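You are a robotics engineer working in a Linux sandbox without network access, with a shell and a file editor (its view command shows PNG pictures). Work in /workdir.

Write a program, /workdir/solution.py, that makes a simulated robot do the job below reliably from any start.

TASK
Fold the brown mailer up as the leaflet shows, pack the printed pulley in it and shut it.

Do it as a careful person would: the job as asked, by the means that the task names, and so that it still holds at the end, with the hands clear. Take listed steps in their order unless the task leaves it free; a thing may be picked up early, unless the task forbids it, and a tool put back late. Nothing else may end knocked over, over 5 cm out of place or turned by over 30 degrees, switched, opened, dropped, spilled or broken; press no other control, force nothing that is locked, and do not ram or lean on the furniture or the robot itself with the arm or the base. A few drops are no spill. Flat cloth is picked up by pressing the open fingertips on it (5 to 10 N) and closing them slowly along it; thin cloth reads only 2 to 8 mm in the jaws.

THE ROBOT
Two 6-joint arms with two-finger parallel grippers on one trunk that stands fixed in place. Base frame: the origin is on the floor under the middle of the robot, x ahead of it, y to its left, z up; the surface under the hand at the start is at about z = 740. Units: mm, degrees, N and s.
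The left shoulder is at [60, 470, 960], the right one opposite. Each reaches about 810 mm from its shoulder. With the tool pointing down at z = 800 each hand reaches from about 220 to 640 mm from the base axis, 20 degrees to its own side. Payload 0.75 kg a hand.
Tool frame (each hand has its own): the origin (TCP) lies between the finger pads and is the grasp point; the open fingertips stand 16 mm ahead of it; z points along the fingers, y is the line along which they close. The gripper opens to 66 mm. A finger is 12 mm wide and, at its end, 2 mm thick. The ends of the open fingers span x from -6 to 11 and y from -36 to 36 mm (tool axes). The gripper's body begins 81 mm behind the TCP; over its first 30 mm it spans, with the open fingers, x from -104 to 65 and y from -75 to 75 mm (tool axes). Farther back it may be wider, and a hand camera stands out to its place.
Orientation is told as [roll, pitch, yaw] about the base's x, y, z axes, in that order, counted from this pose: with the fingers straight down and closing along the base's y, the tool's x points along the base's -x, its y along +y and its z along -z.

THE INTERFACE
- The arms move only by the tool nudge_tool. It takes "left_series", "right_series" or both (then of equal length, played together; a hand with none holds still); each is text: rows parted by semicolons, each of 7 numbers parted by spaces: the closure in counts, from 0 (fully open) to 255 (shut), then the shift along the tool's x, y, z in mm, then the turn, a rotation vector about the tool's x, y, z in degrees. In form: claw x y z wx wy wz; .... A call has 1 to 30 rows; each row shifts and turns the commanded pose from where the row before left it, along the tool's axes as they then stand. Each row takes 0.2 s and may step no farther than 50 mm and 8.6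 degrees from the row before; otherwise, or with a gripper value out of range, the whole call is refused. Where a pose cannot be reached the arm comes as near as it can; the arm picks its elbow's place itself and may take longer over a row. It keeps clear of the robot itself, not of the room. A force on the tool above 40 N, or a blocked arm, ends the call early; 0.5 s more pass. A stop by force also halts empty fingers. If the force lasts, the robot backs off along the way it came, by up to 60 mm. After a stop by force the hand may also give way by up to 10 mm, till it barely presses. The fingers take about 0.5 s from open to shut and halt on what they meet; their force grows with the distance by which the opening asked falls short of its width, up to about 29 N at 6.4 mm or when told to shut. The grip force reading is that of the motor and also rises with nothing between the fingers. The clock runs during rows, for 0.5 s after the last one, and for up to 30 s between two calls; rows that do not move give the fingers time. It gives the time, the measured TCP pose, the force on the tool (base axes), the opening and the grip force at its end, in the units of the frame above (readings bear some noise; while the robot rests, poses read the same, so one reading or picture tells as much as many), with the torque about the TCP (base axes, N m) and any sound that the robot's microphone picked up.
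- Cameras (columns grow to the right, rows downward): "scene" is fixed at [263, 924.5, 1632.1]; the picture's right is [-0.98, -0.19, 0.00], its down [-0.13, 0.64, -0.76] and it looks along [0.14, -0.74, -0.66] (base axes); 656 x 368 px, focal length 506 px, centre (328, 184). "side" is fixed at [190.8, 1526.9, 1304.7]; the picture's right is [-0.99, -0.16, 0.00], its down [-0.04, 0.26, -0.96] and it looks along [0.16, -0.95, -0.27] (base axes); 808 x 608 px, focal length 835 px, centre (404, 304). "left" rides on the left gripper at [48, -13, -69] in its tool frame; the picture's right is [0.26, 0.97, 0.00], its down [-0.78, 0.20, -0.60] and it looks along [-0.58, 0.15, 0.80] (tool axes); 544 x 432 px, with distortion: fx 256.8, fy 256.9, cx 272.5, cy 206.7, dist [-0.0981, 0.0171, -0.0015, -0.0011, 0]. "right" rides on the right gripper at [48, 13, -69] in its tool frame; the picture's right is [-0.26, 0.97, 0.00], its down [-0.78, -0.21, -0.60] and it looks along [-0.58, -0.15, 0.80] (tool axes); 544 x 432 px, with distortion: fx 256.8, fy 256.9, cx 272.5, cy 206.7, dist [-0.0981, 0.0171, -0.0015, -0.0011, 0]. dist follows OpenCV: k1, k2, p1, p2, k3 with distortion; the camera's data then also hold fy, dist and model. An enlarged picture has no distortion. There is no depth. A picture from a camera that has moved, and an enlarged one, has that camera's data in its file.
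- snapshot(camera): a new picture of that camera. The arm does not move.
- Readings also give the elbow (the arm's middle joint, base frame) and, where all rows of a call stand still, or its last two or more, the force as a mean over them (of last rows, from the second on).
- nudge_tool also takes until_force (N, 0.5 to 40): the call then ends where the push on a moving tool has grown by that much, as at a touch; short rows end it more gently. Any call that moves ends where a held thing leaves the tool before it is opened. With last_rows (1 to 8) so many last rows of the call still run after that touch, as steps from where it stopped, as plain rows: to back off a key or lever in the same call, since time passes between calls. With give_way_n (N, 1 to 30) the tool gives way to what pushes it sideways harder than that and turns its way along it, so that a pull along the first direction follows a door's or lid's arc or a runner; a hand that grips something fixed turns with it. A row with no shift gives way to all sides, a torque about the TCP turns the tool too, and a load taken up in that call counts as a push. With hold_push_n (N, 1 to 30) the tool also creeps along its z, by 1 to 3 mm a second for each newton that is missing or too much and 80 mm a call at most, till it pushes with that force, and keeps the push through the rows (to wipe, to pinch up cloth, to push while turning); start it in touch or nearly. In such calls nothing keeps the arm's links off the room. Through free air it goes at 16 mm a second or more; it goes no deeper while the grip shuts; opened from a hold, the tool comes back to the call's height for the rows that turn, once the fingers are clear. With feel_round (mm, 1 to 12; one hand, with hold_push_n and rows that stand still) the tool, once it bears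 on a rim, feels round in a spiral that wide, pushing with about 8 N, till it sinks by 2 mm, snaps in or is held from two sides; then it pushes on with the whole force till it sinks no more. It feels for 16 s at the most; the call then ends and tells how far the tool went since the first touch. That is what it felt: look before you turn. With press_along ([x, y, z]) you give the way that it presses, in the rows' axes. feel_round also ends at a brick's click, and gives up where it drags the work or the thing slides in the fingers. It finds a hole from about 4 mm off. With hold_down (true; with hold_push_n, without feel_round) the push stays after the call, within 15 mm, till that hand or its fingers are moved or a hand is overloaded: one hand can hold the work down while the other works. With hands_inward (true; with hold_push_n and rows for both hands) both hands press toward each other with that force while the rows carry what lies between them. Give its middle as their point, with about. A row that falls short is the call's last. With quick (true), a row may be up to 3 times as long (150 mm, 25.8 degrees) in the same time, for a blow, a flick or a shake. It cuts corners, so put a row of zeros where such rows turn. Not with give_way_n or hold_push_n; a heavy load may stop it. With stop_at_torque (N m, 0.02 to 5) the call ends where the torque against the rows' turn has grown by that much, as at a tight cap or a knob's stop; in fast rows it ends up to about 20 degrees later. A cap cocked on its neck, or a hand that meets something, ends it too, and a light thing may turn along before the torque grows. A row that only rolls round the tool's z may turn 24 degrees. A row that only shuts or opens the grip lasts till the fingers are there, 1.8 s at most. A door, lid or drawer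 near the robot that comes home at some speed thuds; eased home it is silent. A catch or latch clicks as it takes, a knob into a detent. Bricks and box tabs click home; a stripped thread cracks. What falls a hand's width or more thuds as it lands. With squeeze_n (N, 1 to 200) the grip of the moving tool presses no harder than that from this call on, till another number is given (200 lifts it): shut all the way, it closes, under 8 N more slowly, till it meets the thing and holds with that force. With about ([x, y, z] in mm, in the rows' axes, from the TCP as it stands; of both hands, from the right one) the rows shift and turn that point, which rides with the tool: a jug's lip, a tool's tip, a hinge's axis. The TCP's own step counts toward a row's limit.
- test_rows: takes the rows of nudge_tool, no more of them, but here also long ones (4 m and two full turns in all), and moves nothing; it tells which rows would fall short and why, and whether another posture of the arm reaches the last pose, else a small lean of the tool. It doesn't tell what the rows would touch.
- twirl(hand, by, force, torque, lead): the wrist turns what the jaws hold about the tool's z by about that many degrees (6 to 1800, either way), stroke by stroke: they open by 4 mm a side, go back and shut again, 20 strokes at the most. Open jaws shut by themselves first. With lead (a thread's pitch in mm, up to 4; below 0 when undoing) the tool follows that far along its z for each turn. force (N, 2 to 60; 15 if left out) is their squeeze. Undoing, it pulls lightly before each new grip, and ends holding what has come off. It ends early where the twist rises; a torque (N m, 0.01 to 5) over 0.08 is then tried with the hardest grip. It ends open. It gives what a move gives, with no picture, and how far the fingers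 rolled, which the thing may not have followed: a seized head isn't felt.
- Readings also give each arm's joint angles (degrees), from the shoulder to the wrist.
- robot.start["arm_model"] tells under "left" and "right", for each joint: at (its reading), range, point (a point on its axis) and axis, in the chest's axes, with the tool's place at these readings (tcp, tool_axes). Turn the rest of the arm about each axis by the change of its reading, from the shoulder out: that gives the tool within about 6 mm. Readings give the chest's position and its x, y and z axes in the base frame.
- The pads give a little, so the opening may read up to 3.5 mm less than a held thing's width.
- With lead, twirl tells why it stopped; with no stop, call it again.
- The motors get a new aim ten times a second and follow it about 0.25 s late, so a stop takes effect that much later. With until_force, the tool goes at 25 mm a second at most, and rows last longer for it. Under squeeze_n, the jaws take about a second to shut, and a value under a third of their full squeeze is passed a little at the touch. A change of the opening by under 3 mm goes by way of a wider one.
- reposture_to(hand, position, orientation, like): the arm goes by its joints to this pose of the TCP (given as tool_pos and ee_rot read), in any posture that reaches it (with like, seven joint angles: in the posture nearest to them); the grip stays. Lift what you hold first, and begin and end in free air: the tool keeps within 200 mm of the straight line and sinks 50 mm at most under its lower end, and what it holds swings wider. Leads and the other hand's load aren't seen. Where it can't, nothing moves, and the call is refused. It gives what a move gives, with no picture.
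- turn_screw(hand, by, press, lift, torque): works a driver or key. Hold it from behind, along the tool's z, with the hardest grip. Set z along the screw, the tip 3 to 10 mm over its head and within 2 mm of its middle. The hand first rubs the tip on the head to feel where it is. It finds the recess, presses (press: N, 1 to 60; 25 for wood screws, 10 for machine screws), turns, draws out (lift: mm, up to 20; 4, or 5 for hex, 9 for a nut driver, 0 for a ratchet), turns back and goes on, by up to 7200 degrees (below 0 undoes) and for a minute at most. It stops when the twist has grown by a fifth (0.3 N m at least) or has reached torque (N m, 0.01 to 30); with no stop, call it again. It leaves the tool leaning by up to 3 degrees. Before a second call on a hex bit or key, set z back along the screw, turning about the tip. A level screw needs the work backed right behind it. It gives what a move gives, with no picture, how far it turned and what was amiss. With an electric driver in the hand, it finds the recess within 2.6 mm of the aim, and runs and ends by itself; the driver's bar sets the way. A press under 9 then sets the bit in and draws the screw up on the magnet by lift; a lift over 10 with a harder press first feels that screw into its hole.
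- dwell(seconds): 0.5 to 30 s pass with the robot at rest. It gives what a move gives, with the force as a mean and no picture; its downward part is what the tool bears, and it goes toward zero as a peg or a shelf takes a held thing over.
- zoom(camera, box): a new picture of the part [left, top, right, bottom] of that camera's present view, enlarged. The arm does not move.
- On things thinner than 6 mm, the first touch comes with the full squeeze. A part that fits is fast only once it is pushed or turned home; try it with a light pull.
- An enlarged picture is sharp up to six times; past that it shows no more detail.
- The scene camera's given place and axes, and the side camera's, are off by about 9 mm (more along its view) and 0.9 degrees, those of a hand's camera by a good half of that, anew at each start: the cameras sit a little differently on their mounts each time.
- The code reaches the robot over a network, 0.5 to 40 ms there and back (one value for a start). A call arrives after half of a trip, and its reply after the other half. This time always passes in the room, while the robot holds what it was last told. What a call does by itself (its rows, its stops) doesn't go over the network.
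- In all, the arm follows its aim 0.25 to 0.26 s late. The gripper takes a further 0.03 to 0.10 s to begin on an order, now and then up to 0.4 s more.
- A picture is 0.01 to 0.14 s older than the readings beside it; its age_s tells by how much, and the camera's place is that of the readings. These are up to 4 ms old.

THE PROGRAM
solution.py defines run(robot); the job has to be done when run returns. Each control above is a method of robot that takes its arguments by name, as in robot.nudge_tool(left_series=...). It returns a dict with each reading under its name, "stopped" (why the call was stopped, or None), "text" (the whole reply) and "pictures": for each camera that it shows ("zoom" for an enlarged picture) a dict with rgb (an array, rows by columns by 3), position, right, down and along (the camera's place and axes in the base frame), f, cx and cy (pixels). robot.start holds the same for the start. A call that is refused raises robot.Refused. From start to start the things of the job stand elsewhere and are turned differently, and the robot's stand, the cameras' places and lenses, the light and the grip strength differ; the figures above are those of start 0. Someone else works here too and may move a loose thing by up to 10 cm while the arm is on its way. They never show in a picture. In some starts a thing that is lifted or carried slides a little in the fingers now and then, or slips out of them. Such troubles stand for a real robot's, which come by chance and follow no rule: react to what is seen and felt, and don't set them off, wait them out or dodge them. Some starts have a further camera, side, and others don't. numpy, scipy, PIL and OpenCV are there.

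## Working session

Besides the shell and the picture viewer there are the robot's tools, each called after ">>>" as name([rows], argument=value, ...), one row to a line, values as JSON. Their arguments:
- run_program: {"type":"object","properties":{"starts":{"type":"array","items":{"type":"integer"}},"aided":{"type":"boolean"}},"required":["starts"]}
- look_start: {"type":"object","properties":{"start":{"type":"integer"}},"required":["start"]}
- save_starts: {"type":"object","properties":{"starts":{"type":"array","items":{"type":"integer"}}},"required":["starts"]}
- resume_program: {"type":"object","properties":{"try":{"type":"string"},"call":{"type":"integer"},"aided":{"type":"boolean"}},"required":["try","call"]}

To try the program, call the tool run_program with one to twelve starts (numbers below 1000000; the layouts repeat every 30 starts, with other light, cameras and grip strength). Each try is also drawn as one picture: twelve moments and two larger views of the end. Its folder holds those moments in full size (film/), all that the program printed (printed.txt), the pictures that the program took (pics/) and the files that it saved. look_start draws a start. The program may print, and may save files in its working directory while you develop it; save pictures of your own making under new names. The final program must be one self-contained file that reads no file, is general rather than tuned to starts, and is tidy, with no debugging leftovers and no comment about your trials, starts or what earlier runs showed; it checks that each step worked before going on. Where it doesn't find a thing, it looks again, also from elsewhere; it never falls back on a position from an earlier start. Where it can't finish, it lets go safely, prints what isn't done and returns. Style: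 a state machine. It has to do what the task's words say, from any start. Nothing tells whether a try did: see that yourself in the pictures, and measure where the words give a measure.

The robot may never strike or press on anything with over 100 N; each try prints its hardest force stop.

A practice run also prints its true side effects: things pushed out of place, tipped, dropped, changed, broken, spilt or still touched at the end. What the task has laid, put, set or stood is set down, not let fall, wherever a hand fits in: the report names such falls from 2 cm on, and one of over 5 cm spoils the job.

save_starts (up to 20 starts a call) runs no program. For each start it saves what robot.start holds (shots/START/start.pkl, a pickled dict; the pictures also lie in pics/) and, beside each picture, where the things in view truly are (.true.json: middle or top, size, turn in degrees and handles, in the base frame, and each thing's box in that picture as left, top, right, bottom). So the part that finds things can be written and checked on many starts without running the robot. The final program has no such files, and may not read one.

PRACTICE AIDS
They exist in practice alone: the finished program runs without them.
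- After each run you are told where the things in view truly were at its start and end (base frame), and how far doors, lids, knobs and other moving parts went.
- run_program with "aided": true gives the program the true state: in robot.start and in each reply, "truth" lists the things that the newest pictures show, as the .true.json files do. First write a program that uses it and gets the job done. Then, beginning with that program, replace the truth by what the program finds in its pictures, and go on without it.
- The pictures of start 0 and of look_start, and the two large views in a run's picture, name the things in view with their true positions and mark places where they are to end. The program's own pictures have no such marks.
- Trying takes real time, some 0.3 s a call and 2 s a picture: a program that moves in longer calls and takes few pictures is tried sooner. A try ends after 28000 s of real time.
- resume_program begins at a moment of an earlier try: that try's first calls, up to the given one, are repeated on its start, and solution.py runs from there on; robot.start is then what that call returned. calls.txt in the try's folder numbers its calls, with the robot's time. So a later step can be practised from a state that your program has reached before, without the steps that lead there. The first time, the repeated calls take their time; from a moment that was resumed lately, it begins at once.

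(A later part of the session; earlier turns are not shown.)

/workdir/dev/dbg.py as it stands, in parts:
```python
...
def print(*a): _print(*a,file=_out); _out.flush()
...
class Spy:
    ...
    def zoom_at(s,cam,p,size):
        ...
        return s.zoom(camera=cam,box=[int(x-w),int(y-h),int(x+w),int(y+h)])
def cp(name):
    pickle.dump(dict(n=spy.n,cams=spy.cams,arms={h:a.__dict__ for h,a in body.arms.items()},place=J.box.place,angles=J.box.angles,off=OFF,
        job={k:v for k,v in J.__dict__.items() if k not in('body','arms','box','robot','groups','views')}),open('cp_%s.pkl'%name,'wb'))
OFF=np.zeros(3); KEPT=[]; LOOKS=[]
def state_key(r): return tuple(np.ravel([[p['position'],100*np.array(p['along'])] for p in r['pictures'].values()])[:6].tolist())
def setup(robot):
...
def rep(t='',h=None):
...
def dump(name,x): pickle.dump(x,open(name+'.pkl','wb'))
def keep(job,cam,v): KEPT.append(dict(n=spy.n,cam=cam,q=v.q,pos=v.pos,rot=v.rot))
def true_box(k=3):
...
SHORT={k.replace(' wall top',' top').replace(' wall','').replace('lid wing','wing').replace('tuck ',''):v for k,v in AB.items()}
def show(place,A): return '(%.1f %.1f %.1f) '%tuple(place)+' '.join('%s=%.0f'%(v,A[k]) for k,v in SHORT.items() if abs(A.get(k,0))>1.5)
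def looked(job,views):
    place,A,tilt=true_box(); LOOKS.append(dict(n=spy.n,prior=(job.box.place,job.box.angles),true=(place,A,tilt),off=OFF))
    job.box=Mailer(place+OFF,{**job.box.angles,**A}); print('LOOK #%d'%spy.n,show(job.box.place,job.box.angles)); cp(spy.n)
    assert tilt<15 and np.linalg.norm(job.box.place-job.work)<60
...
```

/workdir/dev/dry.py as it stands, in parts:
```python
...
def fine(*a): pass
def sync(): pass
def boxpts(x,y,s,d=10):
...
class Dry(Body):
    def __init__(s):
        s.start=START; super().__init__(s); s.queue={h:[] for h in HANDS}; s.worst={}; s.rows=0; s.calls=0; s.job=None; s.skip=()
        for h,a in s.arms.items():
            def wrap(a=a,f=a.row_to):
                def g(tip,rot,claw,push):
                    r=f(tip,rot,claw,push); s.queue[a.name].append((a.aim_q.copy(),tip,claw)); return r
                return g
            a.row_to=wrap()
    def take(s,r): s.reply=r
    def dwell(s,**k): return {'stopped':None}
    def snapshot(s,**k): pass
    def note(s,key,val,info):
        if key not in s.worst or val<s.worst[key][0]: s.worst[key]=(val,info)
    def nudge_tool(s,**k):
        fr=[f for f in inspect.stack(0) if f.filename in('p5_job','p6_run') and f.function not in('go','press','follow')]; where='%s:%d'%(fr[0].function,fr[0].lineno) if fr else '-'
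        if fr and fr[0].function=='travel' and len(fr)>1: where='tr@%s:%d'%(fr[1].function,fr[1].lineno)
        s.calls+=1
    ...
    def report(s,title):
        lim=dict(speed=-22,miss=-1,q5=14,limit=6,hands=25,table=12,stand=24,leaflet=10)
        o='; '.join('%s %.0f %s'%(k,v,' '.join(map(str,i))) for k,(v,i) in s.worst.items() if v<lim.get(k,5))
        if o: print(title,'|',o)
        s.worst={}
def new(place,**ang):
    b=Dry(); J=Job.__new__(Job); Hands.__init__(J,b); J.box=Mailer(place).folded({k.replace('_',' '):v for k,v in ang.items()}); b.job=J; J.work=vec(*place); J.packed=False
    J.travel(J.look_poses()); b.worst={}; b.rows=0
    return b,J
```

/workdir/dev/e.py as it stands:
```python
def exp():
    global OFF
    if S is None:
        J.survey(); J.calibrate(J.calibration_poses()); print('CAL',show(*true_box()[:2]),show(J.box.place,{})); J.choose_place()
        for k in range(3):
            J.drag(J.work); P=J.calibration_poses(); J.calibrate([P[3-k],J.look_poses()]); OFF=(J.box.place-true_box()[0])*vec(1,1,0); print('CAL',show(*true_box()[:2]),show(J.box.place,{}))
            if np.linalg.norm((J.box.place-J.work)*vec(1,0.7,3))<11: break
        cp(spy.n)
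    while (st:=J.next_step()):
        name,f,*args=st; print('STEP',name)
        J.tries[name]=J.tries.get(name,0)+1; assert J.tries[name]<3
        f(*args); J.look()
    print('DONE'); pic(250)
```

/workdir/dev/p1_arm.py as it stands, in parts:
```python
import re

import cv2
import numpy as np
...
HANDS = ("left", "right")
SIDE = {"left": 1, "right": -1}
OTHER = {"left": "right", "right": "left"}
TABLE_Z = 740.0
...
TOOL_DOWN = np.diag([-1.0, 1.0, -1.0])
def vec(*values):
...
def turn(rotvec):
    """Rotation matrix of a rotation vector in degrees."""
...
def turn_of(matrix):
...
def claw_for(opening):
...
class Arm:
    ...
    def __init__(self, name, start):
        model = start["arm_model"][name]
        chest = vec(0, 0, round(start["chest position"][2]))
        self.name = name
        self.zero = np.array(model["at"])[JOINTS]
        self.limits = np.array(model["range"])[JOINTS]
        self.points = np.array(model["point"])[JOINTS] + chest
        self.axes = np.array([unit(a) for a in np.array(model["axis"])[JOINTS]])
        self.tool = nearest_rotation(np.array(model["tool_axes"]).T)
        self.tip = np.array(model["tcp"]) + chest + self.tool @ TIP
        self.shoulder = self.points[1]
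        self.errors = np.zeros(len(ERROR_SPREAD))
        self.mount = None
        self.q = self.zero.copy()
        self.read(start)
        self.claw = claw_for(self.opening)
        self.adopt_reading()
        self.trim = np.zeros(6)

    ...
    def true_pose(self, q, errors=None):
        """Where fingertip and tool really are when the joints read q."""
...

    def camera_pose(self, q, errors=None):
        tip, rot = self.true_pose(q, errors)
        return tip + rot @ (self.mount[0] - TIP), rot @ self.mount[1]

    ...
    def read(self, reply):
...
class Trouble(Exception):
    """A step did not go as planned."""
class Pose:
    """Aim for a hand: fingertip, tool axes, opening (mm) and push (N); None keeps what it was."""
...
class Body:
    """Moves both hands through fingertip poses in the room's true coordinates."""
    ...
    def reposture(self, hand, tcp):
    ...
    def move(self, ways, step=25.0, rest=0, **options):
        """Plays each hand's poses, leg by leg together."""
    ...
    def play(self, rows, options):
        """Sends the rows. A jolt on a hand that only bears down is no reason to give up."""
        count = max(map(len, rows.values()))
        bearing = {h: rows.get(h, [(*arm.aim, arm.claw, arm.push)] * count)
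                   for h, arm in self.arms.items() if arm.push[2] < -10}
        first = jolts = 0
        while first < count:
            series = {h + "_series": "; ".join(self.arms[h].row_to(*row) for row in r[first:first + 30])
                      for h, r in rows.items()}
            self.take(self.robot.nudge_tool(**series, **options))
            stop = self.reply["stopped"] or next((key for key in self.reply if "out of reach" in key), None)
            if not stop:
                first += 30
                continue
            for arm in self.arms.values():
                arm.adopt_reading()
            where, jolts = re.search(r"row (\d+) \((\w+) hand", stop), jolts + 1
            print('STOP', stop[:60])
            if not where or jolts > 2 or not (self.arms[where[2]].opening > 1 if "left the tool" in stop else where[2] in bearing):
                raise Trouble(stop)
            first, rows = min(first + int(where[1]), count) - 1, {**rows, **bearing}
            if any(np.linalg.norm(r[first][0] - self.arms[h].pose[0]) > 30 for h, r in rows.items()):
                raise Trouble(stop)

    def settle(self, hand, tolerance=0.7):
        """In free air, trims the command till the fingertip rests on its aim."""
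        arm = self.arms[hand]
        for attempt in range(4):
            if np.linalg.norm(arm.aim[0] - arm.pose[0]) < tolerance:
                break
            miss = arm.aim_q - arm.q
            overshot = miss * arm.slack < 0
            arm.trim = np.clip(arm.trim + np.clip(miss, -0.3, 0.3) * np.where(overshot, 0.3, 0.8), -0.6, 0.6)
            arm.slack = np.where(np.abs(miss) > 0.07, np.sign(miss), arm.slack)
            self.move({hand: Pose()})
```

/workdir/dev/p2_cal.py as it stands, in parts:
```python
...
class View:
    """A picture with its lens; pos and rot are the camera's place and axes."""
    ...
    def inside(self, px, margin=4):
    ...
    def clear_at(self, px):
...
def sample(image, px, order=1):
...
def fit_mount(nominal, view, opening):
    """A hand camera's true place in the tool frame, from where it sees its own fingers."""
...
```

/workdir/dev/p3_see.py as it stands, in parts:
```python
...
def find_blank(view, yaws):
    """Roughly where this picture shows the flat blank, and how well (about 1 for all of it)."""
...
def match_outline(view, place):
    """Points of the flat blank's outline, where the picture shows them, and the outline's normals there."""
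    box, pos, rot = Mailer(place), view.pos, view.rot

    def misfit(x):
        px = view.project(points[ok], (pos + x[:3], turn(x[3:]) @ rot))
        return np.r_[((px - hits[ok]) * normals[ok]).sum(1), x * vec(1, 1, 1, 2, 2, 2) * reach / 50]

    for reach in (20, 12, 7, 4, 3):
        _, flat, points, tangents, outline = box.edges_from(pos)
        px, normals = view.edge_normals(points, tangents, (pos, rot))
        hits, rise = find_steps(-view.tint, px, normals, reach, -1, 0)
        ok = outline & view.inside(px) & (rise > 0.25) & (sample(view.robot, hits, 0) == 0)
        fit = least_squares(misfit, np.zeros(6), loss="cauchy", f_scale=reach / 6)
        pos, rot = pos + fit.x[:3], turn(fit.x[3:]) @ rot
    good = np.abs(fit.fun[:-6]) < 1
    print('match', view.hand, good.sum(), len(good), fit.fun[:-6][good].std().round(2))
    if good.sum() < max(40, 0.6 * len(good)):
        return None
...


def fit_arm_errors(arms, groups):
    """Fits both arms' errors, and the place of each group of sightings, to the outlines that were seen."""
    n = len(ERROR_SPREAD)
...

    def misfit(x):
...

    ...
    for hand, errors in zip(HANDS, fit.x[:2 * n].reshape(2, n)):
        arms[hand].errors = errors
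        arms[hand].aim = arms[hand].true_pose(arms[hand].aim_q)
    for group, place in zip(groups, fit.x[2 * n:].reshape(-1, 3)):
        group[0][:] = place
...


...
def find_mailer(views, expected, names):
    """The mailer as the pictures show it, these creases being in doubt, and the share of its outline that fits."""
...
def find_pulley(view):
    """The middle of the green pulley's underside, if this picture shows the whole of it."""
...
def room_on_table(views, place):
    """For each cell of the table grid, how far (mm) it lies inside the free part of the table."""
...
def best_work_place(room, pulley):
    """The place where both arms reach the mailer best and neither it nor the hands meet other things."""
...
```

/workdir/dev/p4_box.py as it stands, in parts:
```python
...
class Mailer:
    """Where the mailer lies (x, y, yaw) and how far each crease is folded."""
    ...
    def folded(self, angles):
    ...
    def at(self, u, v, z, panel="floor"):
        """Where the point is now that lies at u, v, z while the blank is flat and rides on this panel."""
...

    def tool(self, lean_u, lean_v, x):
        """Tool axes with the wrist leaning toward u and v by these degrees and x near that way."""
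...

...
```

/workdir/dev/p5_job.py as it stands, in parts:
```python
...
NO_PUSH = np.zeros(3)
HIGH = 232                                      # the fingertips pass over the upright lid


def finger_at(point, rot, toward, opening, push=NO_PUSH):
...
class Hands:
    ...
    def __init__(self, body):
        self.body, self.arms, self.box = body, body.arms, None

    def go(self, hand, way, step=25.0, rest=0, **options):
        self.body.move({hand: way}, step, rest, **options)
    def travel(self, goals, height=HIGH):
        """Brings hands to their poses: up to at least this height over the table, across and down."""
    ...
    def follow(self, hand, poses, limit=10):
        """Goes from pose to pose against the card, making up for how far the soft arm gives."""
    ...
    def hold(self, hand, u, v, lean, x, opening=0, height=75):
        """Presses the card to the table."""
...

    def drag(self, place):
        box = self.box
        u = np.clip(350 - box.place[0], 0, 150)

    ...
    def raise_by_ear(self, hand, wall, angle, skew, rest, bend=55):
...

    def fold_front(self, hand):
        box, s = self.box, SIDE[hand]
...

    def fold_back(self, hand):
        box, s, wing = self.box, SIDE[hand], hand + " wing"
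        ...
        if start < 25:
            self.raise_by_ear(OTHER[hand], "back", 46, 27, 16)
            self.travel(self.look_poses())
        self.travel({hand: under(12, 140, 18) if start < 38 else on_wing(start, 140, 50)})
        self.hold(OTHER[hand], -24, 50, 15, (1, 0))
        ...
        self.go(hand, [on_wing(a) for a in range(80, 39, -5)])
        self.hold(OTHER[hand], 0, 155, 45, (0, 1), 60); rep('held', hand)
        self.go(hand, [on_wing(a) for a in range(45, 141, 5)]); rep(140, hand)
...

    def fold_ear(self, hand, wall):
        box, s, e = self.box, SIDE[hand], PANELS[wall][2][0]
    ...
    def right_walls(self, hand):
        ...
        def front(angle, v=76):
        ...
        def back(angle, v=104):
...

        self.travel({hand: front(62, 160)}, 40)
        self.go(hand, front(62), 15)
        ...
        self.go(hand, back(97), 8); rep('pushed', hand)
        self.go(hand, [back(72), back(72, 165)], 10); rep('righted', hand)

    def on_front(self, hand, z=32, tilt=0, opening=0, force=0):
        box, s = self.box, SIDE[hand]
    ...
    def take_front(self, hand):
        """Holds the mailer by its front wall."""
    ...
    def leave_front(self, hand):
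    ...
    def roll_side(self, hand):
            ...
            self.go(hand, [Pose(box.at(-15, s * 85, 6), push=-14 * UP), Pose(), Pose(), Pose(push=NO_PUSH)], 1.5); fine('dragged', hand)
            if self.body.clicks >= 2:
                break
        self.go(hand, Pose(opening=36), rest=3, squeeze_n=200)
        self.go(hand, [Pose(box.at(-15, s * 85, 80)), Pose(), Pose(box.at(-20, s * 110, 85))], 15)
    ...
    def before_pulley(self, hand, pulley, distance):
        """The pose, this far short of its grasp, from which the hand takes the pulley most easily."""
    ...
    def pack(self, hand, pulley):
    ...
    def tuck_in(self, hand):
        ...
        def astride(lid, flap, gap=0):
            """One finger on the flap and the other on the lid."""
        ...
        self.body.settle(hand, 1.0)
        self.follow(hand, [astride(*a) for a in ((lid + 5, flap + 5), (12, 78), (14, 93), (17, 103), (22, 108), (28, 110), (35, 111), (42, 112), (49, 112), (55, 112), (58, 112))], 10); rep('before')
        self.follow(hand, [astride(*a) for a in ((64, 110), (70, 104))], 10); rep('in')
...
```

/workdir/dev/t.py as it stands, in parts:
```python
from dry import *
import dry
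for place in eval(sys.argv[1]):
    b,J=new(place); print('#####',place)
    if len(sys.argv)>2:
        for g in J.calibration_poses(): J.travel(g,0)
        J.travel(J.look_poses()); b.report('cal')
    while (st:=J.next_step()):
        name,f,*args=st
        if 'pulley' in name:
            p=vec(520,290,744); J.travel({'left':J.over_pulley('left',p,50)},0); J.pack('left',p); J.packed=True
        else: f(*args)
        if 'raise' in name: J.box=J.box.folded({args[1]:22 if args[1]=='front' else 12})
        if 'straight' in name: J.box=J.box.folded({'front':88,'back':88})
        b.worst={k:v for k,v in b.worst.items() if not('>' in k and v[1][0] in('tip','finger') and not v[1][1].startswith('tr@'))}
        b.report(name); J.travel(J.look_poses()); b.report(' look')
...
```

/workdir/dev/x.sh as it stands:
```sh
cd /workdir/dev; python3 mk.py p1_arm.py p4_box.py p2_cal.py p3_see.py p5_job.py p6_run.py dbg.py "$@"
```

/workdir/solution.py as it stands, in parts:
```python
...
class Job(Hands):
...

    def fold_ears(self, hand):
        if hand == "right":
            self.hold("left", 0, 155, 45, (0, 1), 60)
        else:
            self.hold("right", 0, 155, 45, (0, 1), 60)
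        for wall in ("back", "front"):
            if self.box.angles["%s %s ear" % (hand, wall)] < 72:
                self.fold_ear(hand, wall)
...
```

View /workdir/pics/m.png

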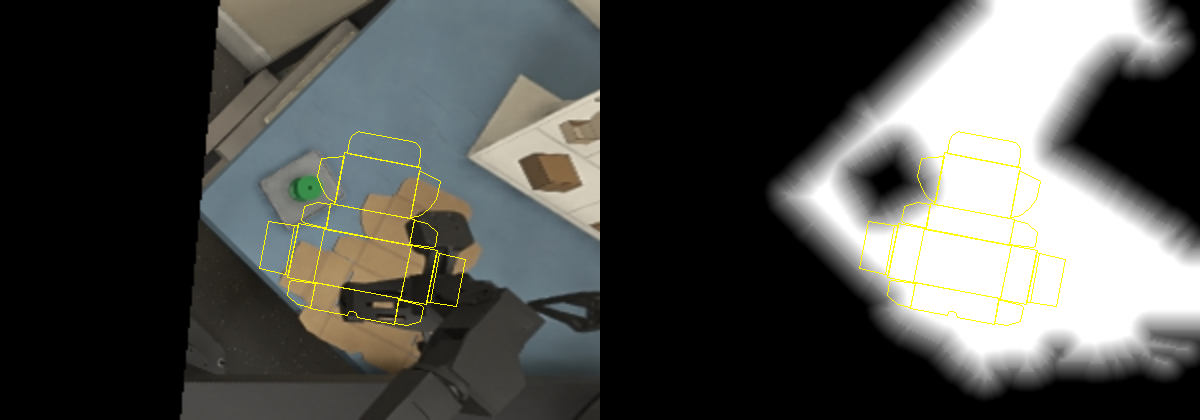

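```bash
cd /workdir/dev; cp p6_run.py p5_job.py dbg.py e.py old/; cat > p6_run.py <<'E'


# ---------------------------------------------------------------- the state machine

# Hand poses for learning the arms' errors: ahead, aside and above the blank (mm); lean, pitch, yaw.
CALIBRATION_POSES = ((0, 110, 180, 15, 0, 0), (60, 100, 110, 35, 15, 50), (-20, 110, 80, 10, -10, 90),
                     (0, 70, 60, 45, 0, 70), (60, 100, 50, 25, 15, 0), (-10, 120, 60, 15, 10, -50),
                     (40, 100, 70, 20, 0, 170))
TRIES_PER_STEP, TROUBLES_IN_ALL = 6, 25


class Job(Hands):
    """Each state is a method that returns the next one; run goes from state to state."""

    def __init__(self, robot):
        super().__init__(Body(robot))
        self.robot = robot
        self.fixed = [camera for camera in ("scene", "side") if camera in robot.start["pictures"]]
        self.work = self.pulley = self.step = None
        self.views, self.groups, self.doubts = [], [], []
        self.tries, self.done = Counter(), set()

    def run(self, state):
        troubles = 0
        while state:
            try:
                state = state()
            except (Trouble, self.robot.Refused) as trouble:
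                print("Trouble:", trouble)
                troubles += 1
                state = None if state == self.give_up else self.recover if troubles < TROUBLES_IN_ALL else self.give_up

    # ---- seeing

    def snap(self, camera):
        view = View(self.robot.snapshot(camera=camera)["pictures"][camera])
        if camera in HANDS:
            arm = self.arms[camera]
            if arm.mount_share < 0.85 and self.box is None:
                nominal = arm.read_rot.T @ (view.pos - arm.read_tcp), arm.read_rot.T @ view.rot
                mount, share = fit_mount(nominal, view, arm.opening); note('mount', share)
                if share >= arm.mount_share:
                    arm.mount, arm.mount_share = mount, share
            view.hand, view.q = camera, arm.q.copy()
            view.pos, view.rot = arm.camera_pose(arm.q)
        keep(self, camera, view)
        return view

    def calibration_poses(self):
        middle = vec(np.clip(self.box.place[0], 330, 380), np.clip(self.box.place[1], -70, 40), TABLE_Z)
        return [{h: Pose(middle + vec(u, s * v, z),
                         turn([-s * lean, 0, 0]) @ turn([0, -pitch, 0]) @ turn([0, 0, -s * yaw]) @ TOOL_DOWN, 66)
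                 for h, s in SIDE.items()} for u, v, z, lean, pitch, yaw in CALIBRATION_POSES]

    def look_poses(self, u=0, v=0):
        box = Mailer(self.work)
        return {h: Pose(box.at(u - 55, v + s * 165, HIGH), box.tool(-2, s * 15, (-0.4, s * 0.9)), 66)
                for h, s in SIDE.items()}

    def calibrate(self, poses):
        """Learns the errors of the arms' readings from how the hand cameras see the flat blank."""
        place, sightings = self.box.place.copy(), []
        groups, known = self.groups + [(place, sightings)], {h: self.arms[h].errors for h in HANDS}
        for goals in poses:
            self.travel(goals, 0)
            for view in map(self.snap, HANDS):
                self.views.append(view)
                match = match_outline(view, place) if self.groups or len(sightings) > 3 else None
                match = match or match_outline(view, find_blank(view, place[2] + np.arange(-12, 13, 3))[0])
                if match:
                    sightings.append((view, match))
            misfit = fit_arm_errors(self.arms, groups) if sightings else np.inf; note('cal', place.round(1).tolist(), round(misfit, 2))
            if misfit > 1.3:
                break
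        if misfit > 1.3 or len(sightings) < 1.4 * len(poses):
            for hand in HANDS:
                self.arms[hand].learn(known[hand])
            raise Trouble("the views of the mailer do not agree")
        self.box = Mailer(place)

    def search_pulley(self):
        """Looks for the pulley with the fixed cameras, then with the hands from several places."""
        for x, y in ((0, 0), (430, 270), (330, 300), (440, 130), (280, 150)):
            if x:
                self.travel(self.overview_poses(x, 0, y))
            for camera in HANDS if x else self.fixed:
                seen = find_pulley(self.snap(camera))
                if seen is not None:
                    return seen
        raise Trouble("the pulley is not to be seen")

    @staticmethod
    def overview_poses(x, y, apart):
        return {h: Pose(vec(x, y + s * apart, TABLE_Z + 260), turn([-s * 12, 0, 0]) @ TOOL_DOWN, 66)
                for h, s in SIDE.items()}

    # ---- steps that need the cameras or leave no mark on the mailer

    def learn_work_place(self):
        self.calibrate([self.calibration_poses()[3], self.look_poses()])
        self.done.add("learnt")

    def straighten_walls(self, hand):
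        self.right_walls(hand)
        self.done.add("straight")

    def fetch_pulley(self):
        pulley, self.pulley = self.pulley, None
        if pulley is None:
            pulley = self.search_pulley()
        hand = "left" if self.box.local(pulley)[1] > -30 else "right"
        for distance in (120, 50, 50, 50):
            self.travel({hand: self.before_pulley(hand, pulley, distance)}, 0)
            seen = find_pulley(self.snap(hand)); note('pulley', seen)
            if seen is None:
                break
            moved, pulley = np.linalg.norm(seen - pulley), seen
            if distance == 50 and moved < 6:
                return self.pack(hand, pulley)
        raise Trouble("the pulley is not where it was")

    def steps_left(self):
        """The steps that are not done yet, in order: name, the creases they fold, method, arguments."""
        a, done = self.box.angles, self.done
        near = "left" if self.work[1] > -70 else "right"
        off = np.linalg.norm((self.box.place - self.work) * vec(1, 0.7, 3))
        rolled = {h: a[h + " outer"] > 80 and a[h + " top"] + a[h + " inner"] > 160 for h in HANDS}
        walled = any(rolled.values())
        shut = a["lid"] + a["back"] > 173 and a["flap"] > 78
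        steps = [
            (off < (11 if a["front"] < 8 else 36) or shut, "move the mailer within reach", [], self.move_mailer, self.work),
            ("learnt" in done, "look the mailer over", [], self.learn_work_place),
            (a["front"] > 13, "raise the front wall", ["front", near + " front ear"], self.raise_front, near),
            (a["front"] > 70, "fold the front wall", ["front"], self.fold_front, near),
            (a["back"] > 70, "fold the back wall", ["back", "lid", "floor", near + " back ear"], self.fold_back, "right", near)]
        for h in HANDS[::-1]:
            ears = [h + " back ear", h + " front ear"]
            steps += [(min(map(a.get, ears)) > EAR_IN or rolled[h], "fold the %s ears" % h, ears, self.fold_ears, h)]
        steps += [("straight" in done or walled, "straighten the walls", [], self.straighten_walls, near)]
        steps += [(rolled[h] and h in self.latched, "roll the %s side" % h, [h + " outer", h + " top", h + " inner"],
                   self.fold_side, h) for h in HANDS]
        steps += [(a[h + " wing"] > 84 or a["lid"] > 25, "fold the %s wing" % h, [h + " wing"], self.fold_wing, h)
                  for h in HANDS[::-1]]
        steps += [("packed" in done, "pack the pulley", [], self.fetch_pulley),
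                  (a["flap"] > 40, "fold the flap", ["flap"], self.fold_flap, near),
                  (shut, "shut the lid", ["lid", "flap"], self.tuck_in, near)]
        return [step for finished, *step in steps if not finished]

    # ---- states

    def begin(self):
        for hand in HANDS:
            self.body.reposture(hand, [330, SIDE[hand] * 230, 980])
        return self.survey

    def survey(self):
        """Finds the flat blank."""
        for x, y in ((330, -20), (400, -120), (400, 80)):
            self.travel(self.overview_poses(x, y, 130))
            self.views = [self.snap(camera) for camera in self.fixed + list(HANDS)]
            place, score = max((find_blank(view, range(-180, 180, 6)) for view in self.views), key=lambda f: f[1])
            if score > 0.55:
                self.box = Mailer(place)
                return self.plan
        raise Trouble("the flat mailer is not to be seen")

    def plan(self):
        """Learns the arms' errors and picks the place on the table to work at."""
        self.calibrate(self.calibration_poses())
        close = [view for view in self.views if view.hand]
        for view in close:
            view.pos, view.rot = self.arms[view.hand].camera_pose(view.q)
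        self.pulley = next((p for p in map(find_pulley, close + self.views) if p is not None), None)
        if self.pulley is None:
            self.pulley = self.search_pulley()
        room = room_on_table(close, self.box.place); dump('room', room)
        self.work = best_work_place(room, self.pulley); note('work', self.work, self.pulley)
        return self.choose

    def choose(self):
        left = self.steps_left()
        if not left:
            print("The mailer is folded and shut, with the pulley in it.")
            return None
        name, self.doubts, *self.step = left[0]
        self.tries[name] += 1; note('STEP', name)
        return self.act if self.tries[name] <= TRIES_PER_STEP else self.give_up

    def act(self):
        method, *arguments = self.step
        method(*arguments)
        return self.look

    def look(self):
        """Sees where the mailer lies now, how it is folded and whether the pulley is in it."""
        for u, v in ((0, 0), (-25, 50), (-25, -50)):
            self.travel(self.look_poses(u, v))
            views = [self.snap(hand) for hand in HANDS]
            box, share = find_mailer(views, self.box, self.doubts); looked(self, box, share)
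            if share > 0.8:
                break
        else:
            raise Trouble("the mailer is not to be seen")
        self.box = box.folded({"floor": 0})
        if box.angles["lid"] < 25:
            places = [box.local(p) for p in map(find_pulley, views) if p is not None]
            packed = any(abs(u) < 40 and abs(v) < 70 for u, v, _ in places)
            self.done = self.done | {"packed"} if packed else self.done - {"packed"}
        cp()
        return self.choose

    def recover(self):
        self.let_go()
        return self.survey if self.work is None else self.look

    def give_up(self):
        print("Not done:", "all of the job" if self.work is None else ", ".join(step[0] for step in self.steps_left()))
        self.let_go()
        self.travel({h: Pose(vec(*arm.aim[0][:2], TABLE_Z + HIGH), arm.aim[1]) for h, arm in self.arms.items()})


def run(robot):
    job = Job(robot)
    job.run(job.begin)
E
python3 - <<'E'
s=open('p1_arm.py').read()
s=s.replace("import re\n","import re\nfrom collections import Counter\n").replace("self.mount = None","self.mount, self.mount_share = None, 0")
s=s.replace("print('STOP', stop[:60])","note('STOP', stop[:60])")
s=s.replace('''    def camera_pose(''','''    def learn(self, errors):
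        self.errors = errors
        self.aim = self.true_pose(self.aim_q)

    def camera_pose(''')
open('p1_arm.py','w').write(s)
s=open('p3_see.py').read()
s=s.replace('''        arms[hand].errors = errors
        arms[hand].aim = arms[hand].true_pose(arms[hand].aim_q)
''','''        arms[hand].learn(errors)
''').replace("    print('match', view.hand, good.sum(), len(good), fit.fun[:-6][good].std().round(2))\n","    note('match', view.hand, good.sum(), len(good))\n")
s=s.replace("view.inside(px) & (rise > 0.25) & (sample(view.robot, hits, 0) == 0)","view.inside(px) & (rise > 0.25) & view.clear_at(hits)")
open('p3_see.py','w').write(s)
s=open('p4_box.py').read()
s=s.replace('''    def tool(self''','''    def local(self, point):
        return (point - self.at(0, 0, 0)) @ self.axes

    def tool(self''')
open('p4_box.py','w').write(s)
s=open('p5_job.py').read()
s=s.replace('''HIGH = 232                                      # the fingertips pass over the upright lid
''','''HIGH = 232                                      # the fingertips pass over the upright lid
EAR_IN = 68                                     # from this angle on the side wall closes over an ear
''')
s=s.replace('''        self.body, self.arms, self.box = body, body.arms, None
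''','''        self.body, self.arms, self.box = body, body.arms, None
        self.latched = set()
''')
s=s.replace('''    def drag(self, place):
        box = self.box
''','''    def let_go(self):
        """Sets the pulley down if it is held, frees the card and backs both hands off."""
        for hand, arm in self.arms.items():
            if arm.claw == claw_for(0) and arm.opening > 15:
                self.body.lower(hand, TABLE_Z + 12)
            self.go(hand, Pose(opening=min(arm.opening + 20, 66), push=NO_PUSH), rest=3, squeeze_n=200)
            if arm.aim[0][2] < TABLE_Z + HIGH - 10:
                self.go(hand, Pose(arm.aim[0] - 55 * arm.aim[1][:, 2]), 12)

    def move_mailer(self, place):
        """Slides the mailer over the table, by its front wall if that is up."""
        box = self.box
        if box.angles["front"] < 70:
            return self.drag(place)
        hand, way = "left" if box.place[1] + place[1] > -60 else "right", []
        self.take_front(hand)
        for f in np.linspace(0.2, 1, 5):
            self.box = Mailer(box.place + (place - box.place) * f, box.angles)
            way.append(self.on_front(hand))
        self.go(hand, way, 10)
        self.leave_front(hand)

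    def drag(self, place):
        """Slides the flat blank with a fingertip of each hand; the fingertips creep a little on it."""
        box = self.box
''')
s=s.replace('''    def fold_front(self, hand):''','''    def raise_front(self, hand):
        self.raise_by_ear(hand, "front", 56, 15, 22)

    def fold_front(self, hand):''')
s=s.replace("def fold_back(self, hand):","def fold_back(self, hand, raiser):").replace('''            self.raise_by_ear(OTHER[hand], "back", 46, 27, 16)
            self.travel(self.look_poses())
''','''            self.raise_by_ear(raiser, "back", 46, 27, 16)
            self.travel({h: Pose(box.at(-55, k * 165, 150), box.tool(0, k * 15, (-0.4, k * 0.9))) for h, k in SIDE.items()}, 0)
''')
s=s.replace('''    def fold_ear(self, hand, wall):''','''    def fold_ears(self, hand):
        self.hold_side(OTHER[hand])
        for wall in ("back", "front"):
            if self.box.angles["%s %s ear" % (hand, wall)] <= EAR_IN:
                self.fold_ear(hand, wall)

    def fold_ear(self, hand, wall):''')
s=s.replace("self.hold(OTHER[hand], 0, 155, 45, (0, 1), 60)","self.hold_side(OTHER[hand])")
s=s.replace('''    def let_go(self):''','''    def hold_side(self, hand):
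        self.hold(hand, 0, 155, 45, (0, 1), 60)

    def let_go(self):''')
s=s.replace('''        self.travel({hand: front(62, 160)}, 40)''','''        self.hold_side(OTHER[hand])
        self.travel({hand: front(62, 160)}, 40)''').replace('''back(72, 165)], 10); rep('righted', hand)
''','''back(72, 165)], 10); rep('righted', hand)
        self.box = box.folded({"front": 85, "back": 88})
''')
s=s.replace('''            if self.body.clicks >= 2:
                break''','''            if self.body.clicks >= 2:
                self.latched.add(hand)
                break''')
s=s.replace("self.follow(hand, [astride(*a) for a in ((lid + 5, flap + 5), (12, 78), (14, 93), (17, 103), (22, 108), (28, 110), (35, 111), (42, 112), (49, 112), (55, 112), (58, 112))], 10); rep('before')",
"""way = ((0, 0), (12, 78), (14, 93), (17, 103), (22, 108), (28, 110), (35, 111), (42, 112), (49, 112), (55, 112), (58, 112))
        self.follow(hand, [astride(max(a, lid + 5), max(b, flap + 5)) for a, b in way], 10); rep('before')""")
open('p5_job.py','w').write(s)
s=open('p1_arm.py').read()
s=s.replace('''    def settle(self''','''    def lower(self, hand, z):
        """Lowers the hand till it bears on something, to this height at most."""
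        try:
            self.move({hand: Pose(vec(*self.arms[hand].aim[0][:2], z))}, 4, until_force=8)
        except Trouble:
            pass

    def settle(self''')
open('p1_arm.py','w').write(s)
s=open('dbg.py').read()
a=s.index('def cp(name)'); b=s.index('OFF=np.zeros')
s=s[:a]+'''def note(*a): print(*a)
def cp(name=None):
    if J.box is None: return
    pickle.dump(dict(n=spy.n,cams=spy.cams,arms={h:a.__dict__ for h,a in body.arms.items()},place=J.box.place,angles=J.box.angles,off=OFF,
        job={k:v for k,v in J.__dict__.items() if k not in('body','arms','box','robot','groups','views','step')}),open('cp_%s.pkl'%(name or spy.n),'wb'))
'''+s[b:]
a=s.index('def looked(')
s=s[:a]+'''LASTA={}
def looked(job,box,share):
    global OFF
    t=true_box(); o=''
    if t:
        if 'learnt' in job.done and box.angles['front']<8: OFF=(box.place-t[0])*vec(1,1,0)
        o='| err %s '%(box.place-t[0]-OFF)+' '.join('%s=%.0f!%.0f'%(SHORT[k],box.angles[k],a) for k,a in t[1].items() if abs(a-box.angles[k])>(4 if k in('front','back','lid','flap') else 20))
    LOOKS.append(dict(n=spy.n,prior=(job.box.place,job.box.angles),true=t or (box.place,box.angles,0),off=OFF,doubts=job.doubts))
    print('LOOK #%d %.2f (%.0f %.0f %.0f)'%(spy.n,share,*box.place),' '.join('%s=%.0f'%(v,box.angles[k]) for k,v in SHORT.items() if k in job.doubts or abs(box.angles[k]-LASTA.get(k,0))>9),o); LASTA.update(box.angles)
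def pic(size=330,z=50):
    if J.box:
        for c in J.fixed: spy.zoom_at(c,J.box.at(0,0,z),size)
def run(robot):
    setup(robot)
    try: exp()
    except Exception:
        import traceback; print('FAIL',traceback.format_exc()[-430:])
    finally: pic(250); dump('log',spy.log); dump('views',(KEPT,LOOKS)); cp("end")
'''
open('dbg.py','w').write(s)
open('e.py','w').write('''def exp():
    J.run(J.begin if S is None else J.choose)
TRIES_PER_STEP=4; TROUBLES_IN_ALL=6
''')
s=open('dry.py').read()
s=s.replace("def sync(): pass","def note(*a): pass").replace("J.packed=False","J.done={'learnt'}")
s=s.replace('''            a.row_to=wrap()
''','''            a.row_to=wrap()
            def wrap2(a=a,f=a.within_reach):
                def g(tip,rot):
                    r=f(tip,rot)
                    if tip[2]<950: s.note('lean'+a.name[0],-np.linalg.norm(turn_of(r@rot.T)),([f.lineno for f in inspect.stack(0) if f.filename=='p5_job' and f.function not in('go','press','follow','travel')][:1] if r is not rot else 0,))
                    return r
                return g
            a.within_reach=wrap2()
''').replace("lim=dict(","lim=dict(leanl=-6,leanr=-6,").replace("s.queue={h:[] for h in HANDS}\n        return","s.queue={h:[] for h in HANDS}; s.clicks=2\n        return")
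open('dry.py','w').write(s)
open('t.py','w').write('''from dry import *
import dry
for place in eval(sys.argv[1]):
    b,J=new(place); print('#####',place)
    if len(sys.argv)>2:
        for g in J.calibration_poses(): J.travel(g,0)
        J.travel(J.look_poses()); b.report('cal')
    while (st:=J.steps_left()):
        name,_,f,*args=st[0]
        if 'pulley' in name:
            p=vec(520,290,744) if place[1]>-80 else vec(533,20,744); J.travel({'left':J.before_pulley('left',p,120)},0); J.travel({'left':J.before_pulley('left',p,50)},0); J.pack('left',p); J.done.add('packed')
        else: f(*args)
        b.worst={k:v for k,v in b.worst.items() if not('>' in k and v[1][0] in('tip','finger') and not v[1][1].startswith('tr@'))}
        b.report(name); J.travel(J.look_poses()); b.report(' look')
''')
open('off.py','a').write('def note(*a): pass\n')
E
export OMP_NUM_THREADS=1 OPENBLAS_NUM_THREADS=1; (python3 t.py "[(364,-20,-5)]" > /tmp/a.txt 2>&1 & python3 t.py "[(365,-150,-17)]" > /tmp/b.txt 2>&1; wait); cut -c1-260 /tmp/a.txt /tmp/b.txt; sh x.sh e.py
```

```text
##### (364, -20, -5)
raise the front wall | speed -29 l raise_by_ear:160; q5 13 l raise_by_ear:165
 look | q5 14 l travel:35
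fold the back wall | limit 3 l 2 raise_by_ear:158; table 10 r rail fold_back:208
fold the right ears | table 12 r rail fold_ear:238; stand 22 r cam tr@fold_ear:237; R>right wing 4 rail fold_ear:239
fold the left ears | table 12 l rail fold_ear:238; L>left wing 4 rail fold_ear:239
roll the left side | hands 21 rail cam roll_side:314
roll the right side | hands 21 cam rail roll_side:314
fold the left wing | stand 23 r mount fold_wing:340; R>right wing 4 cam fold_wing:340; leanl -8 [347]
shut the lid | leanl -14 [436]
##### (365, -150, -17)
raise the front wall | speed -125 r raise_by_ear:160; miss -38 r raise_by_ear:160; q5 2 r raise_by_ear:160; limit 0 r 6 tr@raise_by_ear:157; stand 0 r cam tr@raise_by_ear:157
 look | speed -72 r travel:35; miss -4 r travel:35; q5 4 r travel:35; limit 0 r 6 travel:35; stand 7 r cam travel:35
fold the front wall | leanl -8 [57]; speed -24 r tr@fold_front:183; miss -19 r tr@fold_front:183; limit 0 l 2 hold:58; stand 11 r rail tr@fold_front:183
 look | speed -23 r travel:35; miss -24 r travel:35; limit 0 l 2 travel:35
fold the back wall | leanl -11 [57]; speed -87 r raise_by_ear:160; miss -171 r raise_by_ear:158; q5 5 r raise_by_ear:160; limit 0 r 4 tr@lift_edge:113; table 10 r rail fold_back:208; stand 0 r rail fold_back:217
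fold the right ears | table 12 r rail fold_ear:238; stand 0 r cam tr@fold_ear:237; R>right wing 4 rail fold_ear:239
fold the left ears | miss -17 l fold_ear:238; limit 0 l 2 tr@fold_ear:237; L>left wing 4 rail fold_ear:239
 look | limit 2 r 6 travel:35
straighten the walls | stand 0 r cam tr@right_walls:256
roll the left side | limit 6 l 2 roll_side:314; leanl -9 [314]
roll the right side | limit 0 r 6 fold_side:296; hands 21 cam rail roll_side:314; stand 16 r rail tr@fold_side:292
fold the left wing | stand 17 r mount fold_wing:340; R>right wing 4 cam fold_wing:340; leanl -39 [347]
pack the pulley | leanl -7 [379]; limit 3 l 2 pack:380
shut the lid | limit 0 r 6 tuck_in:441
 look | limit 0 r 6 travel:35
```

```bash
cd /workdir/dev; sed 's/while (st/J.work=vec(place[0],-20,place[2]); J.move_mailer=None\n    while (st/; s/J.steps_left())/[s for s in J.steps_left() if s[2]])/; s/J.travel(J.look_poses()); b.report(. look.)/J.travel(J.look_poses(0,place[1]+20)); b.worst={}/' t.py > t4.py; export OMP_NUM_THREADS=1 OPENBLAS_NUM_THREADS=1; nohup python3 -u t4.py "[(365,-125,-8),(365,-165,-8),(340,-150,-5),(345,-125,0),(375,-90,-8),(350,-170,3),(390,-130,-22),(380,-100,-18),(400,-100,-30),(350,-20,-5),(385,-20,-5),(364,-20,-15),(364,-20,5)]" > /tmp/sweep.txt 2>&1 &
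sleep 1; sh x.sh e.py
```

```text
(no output)
```

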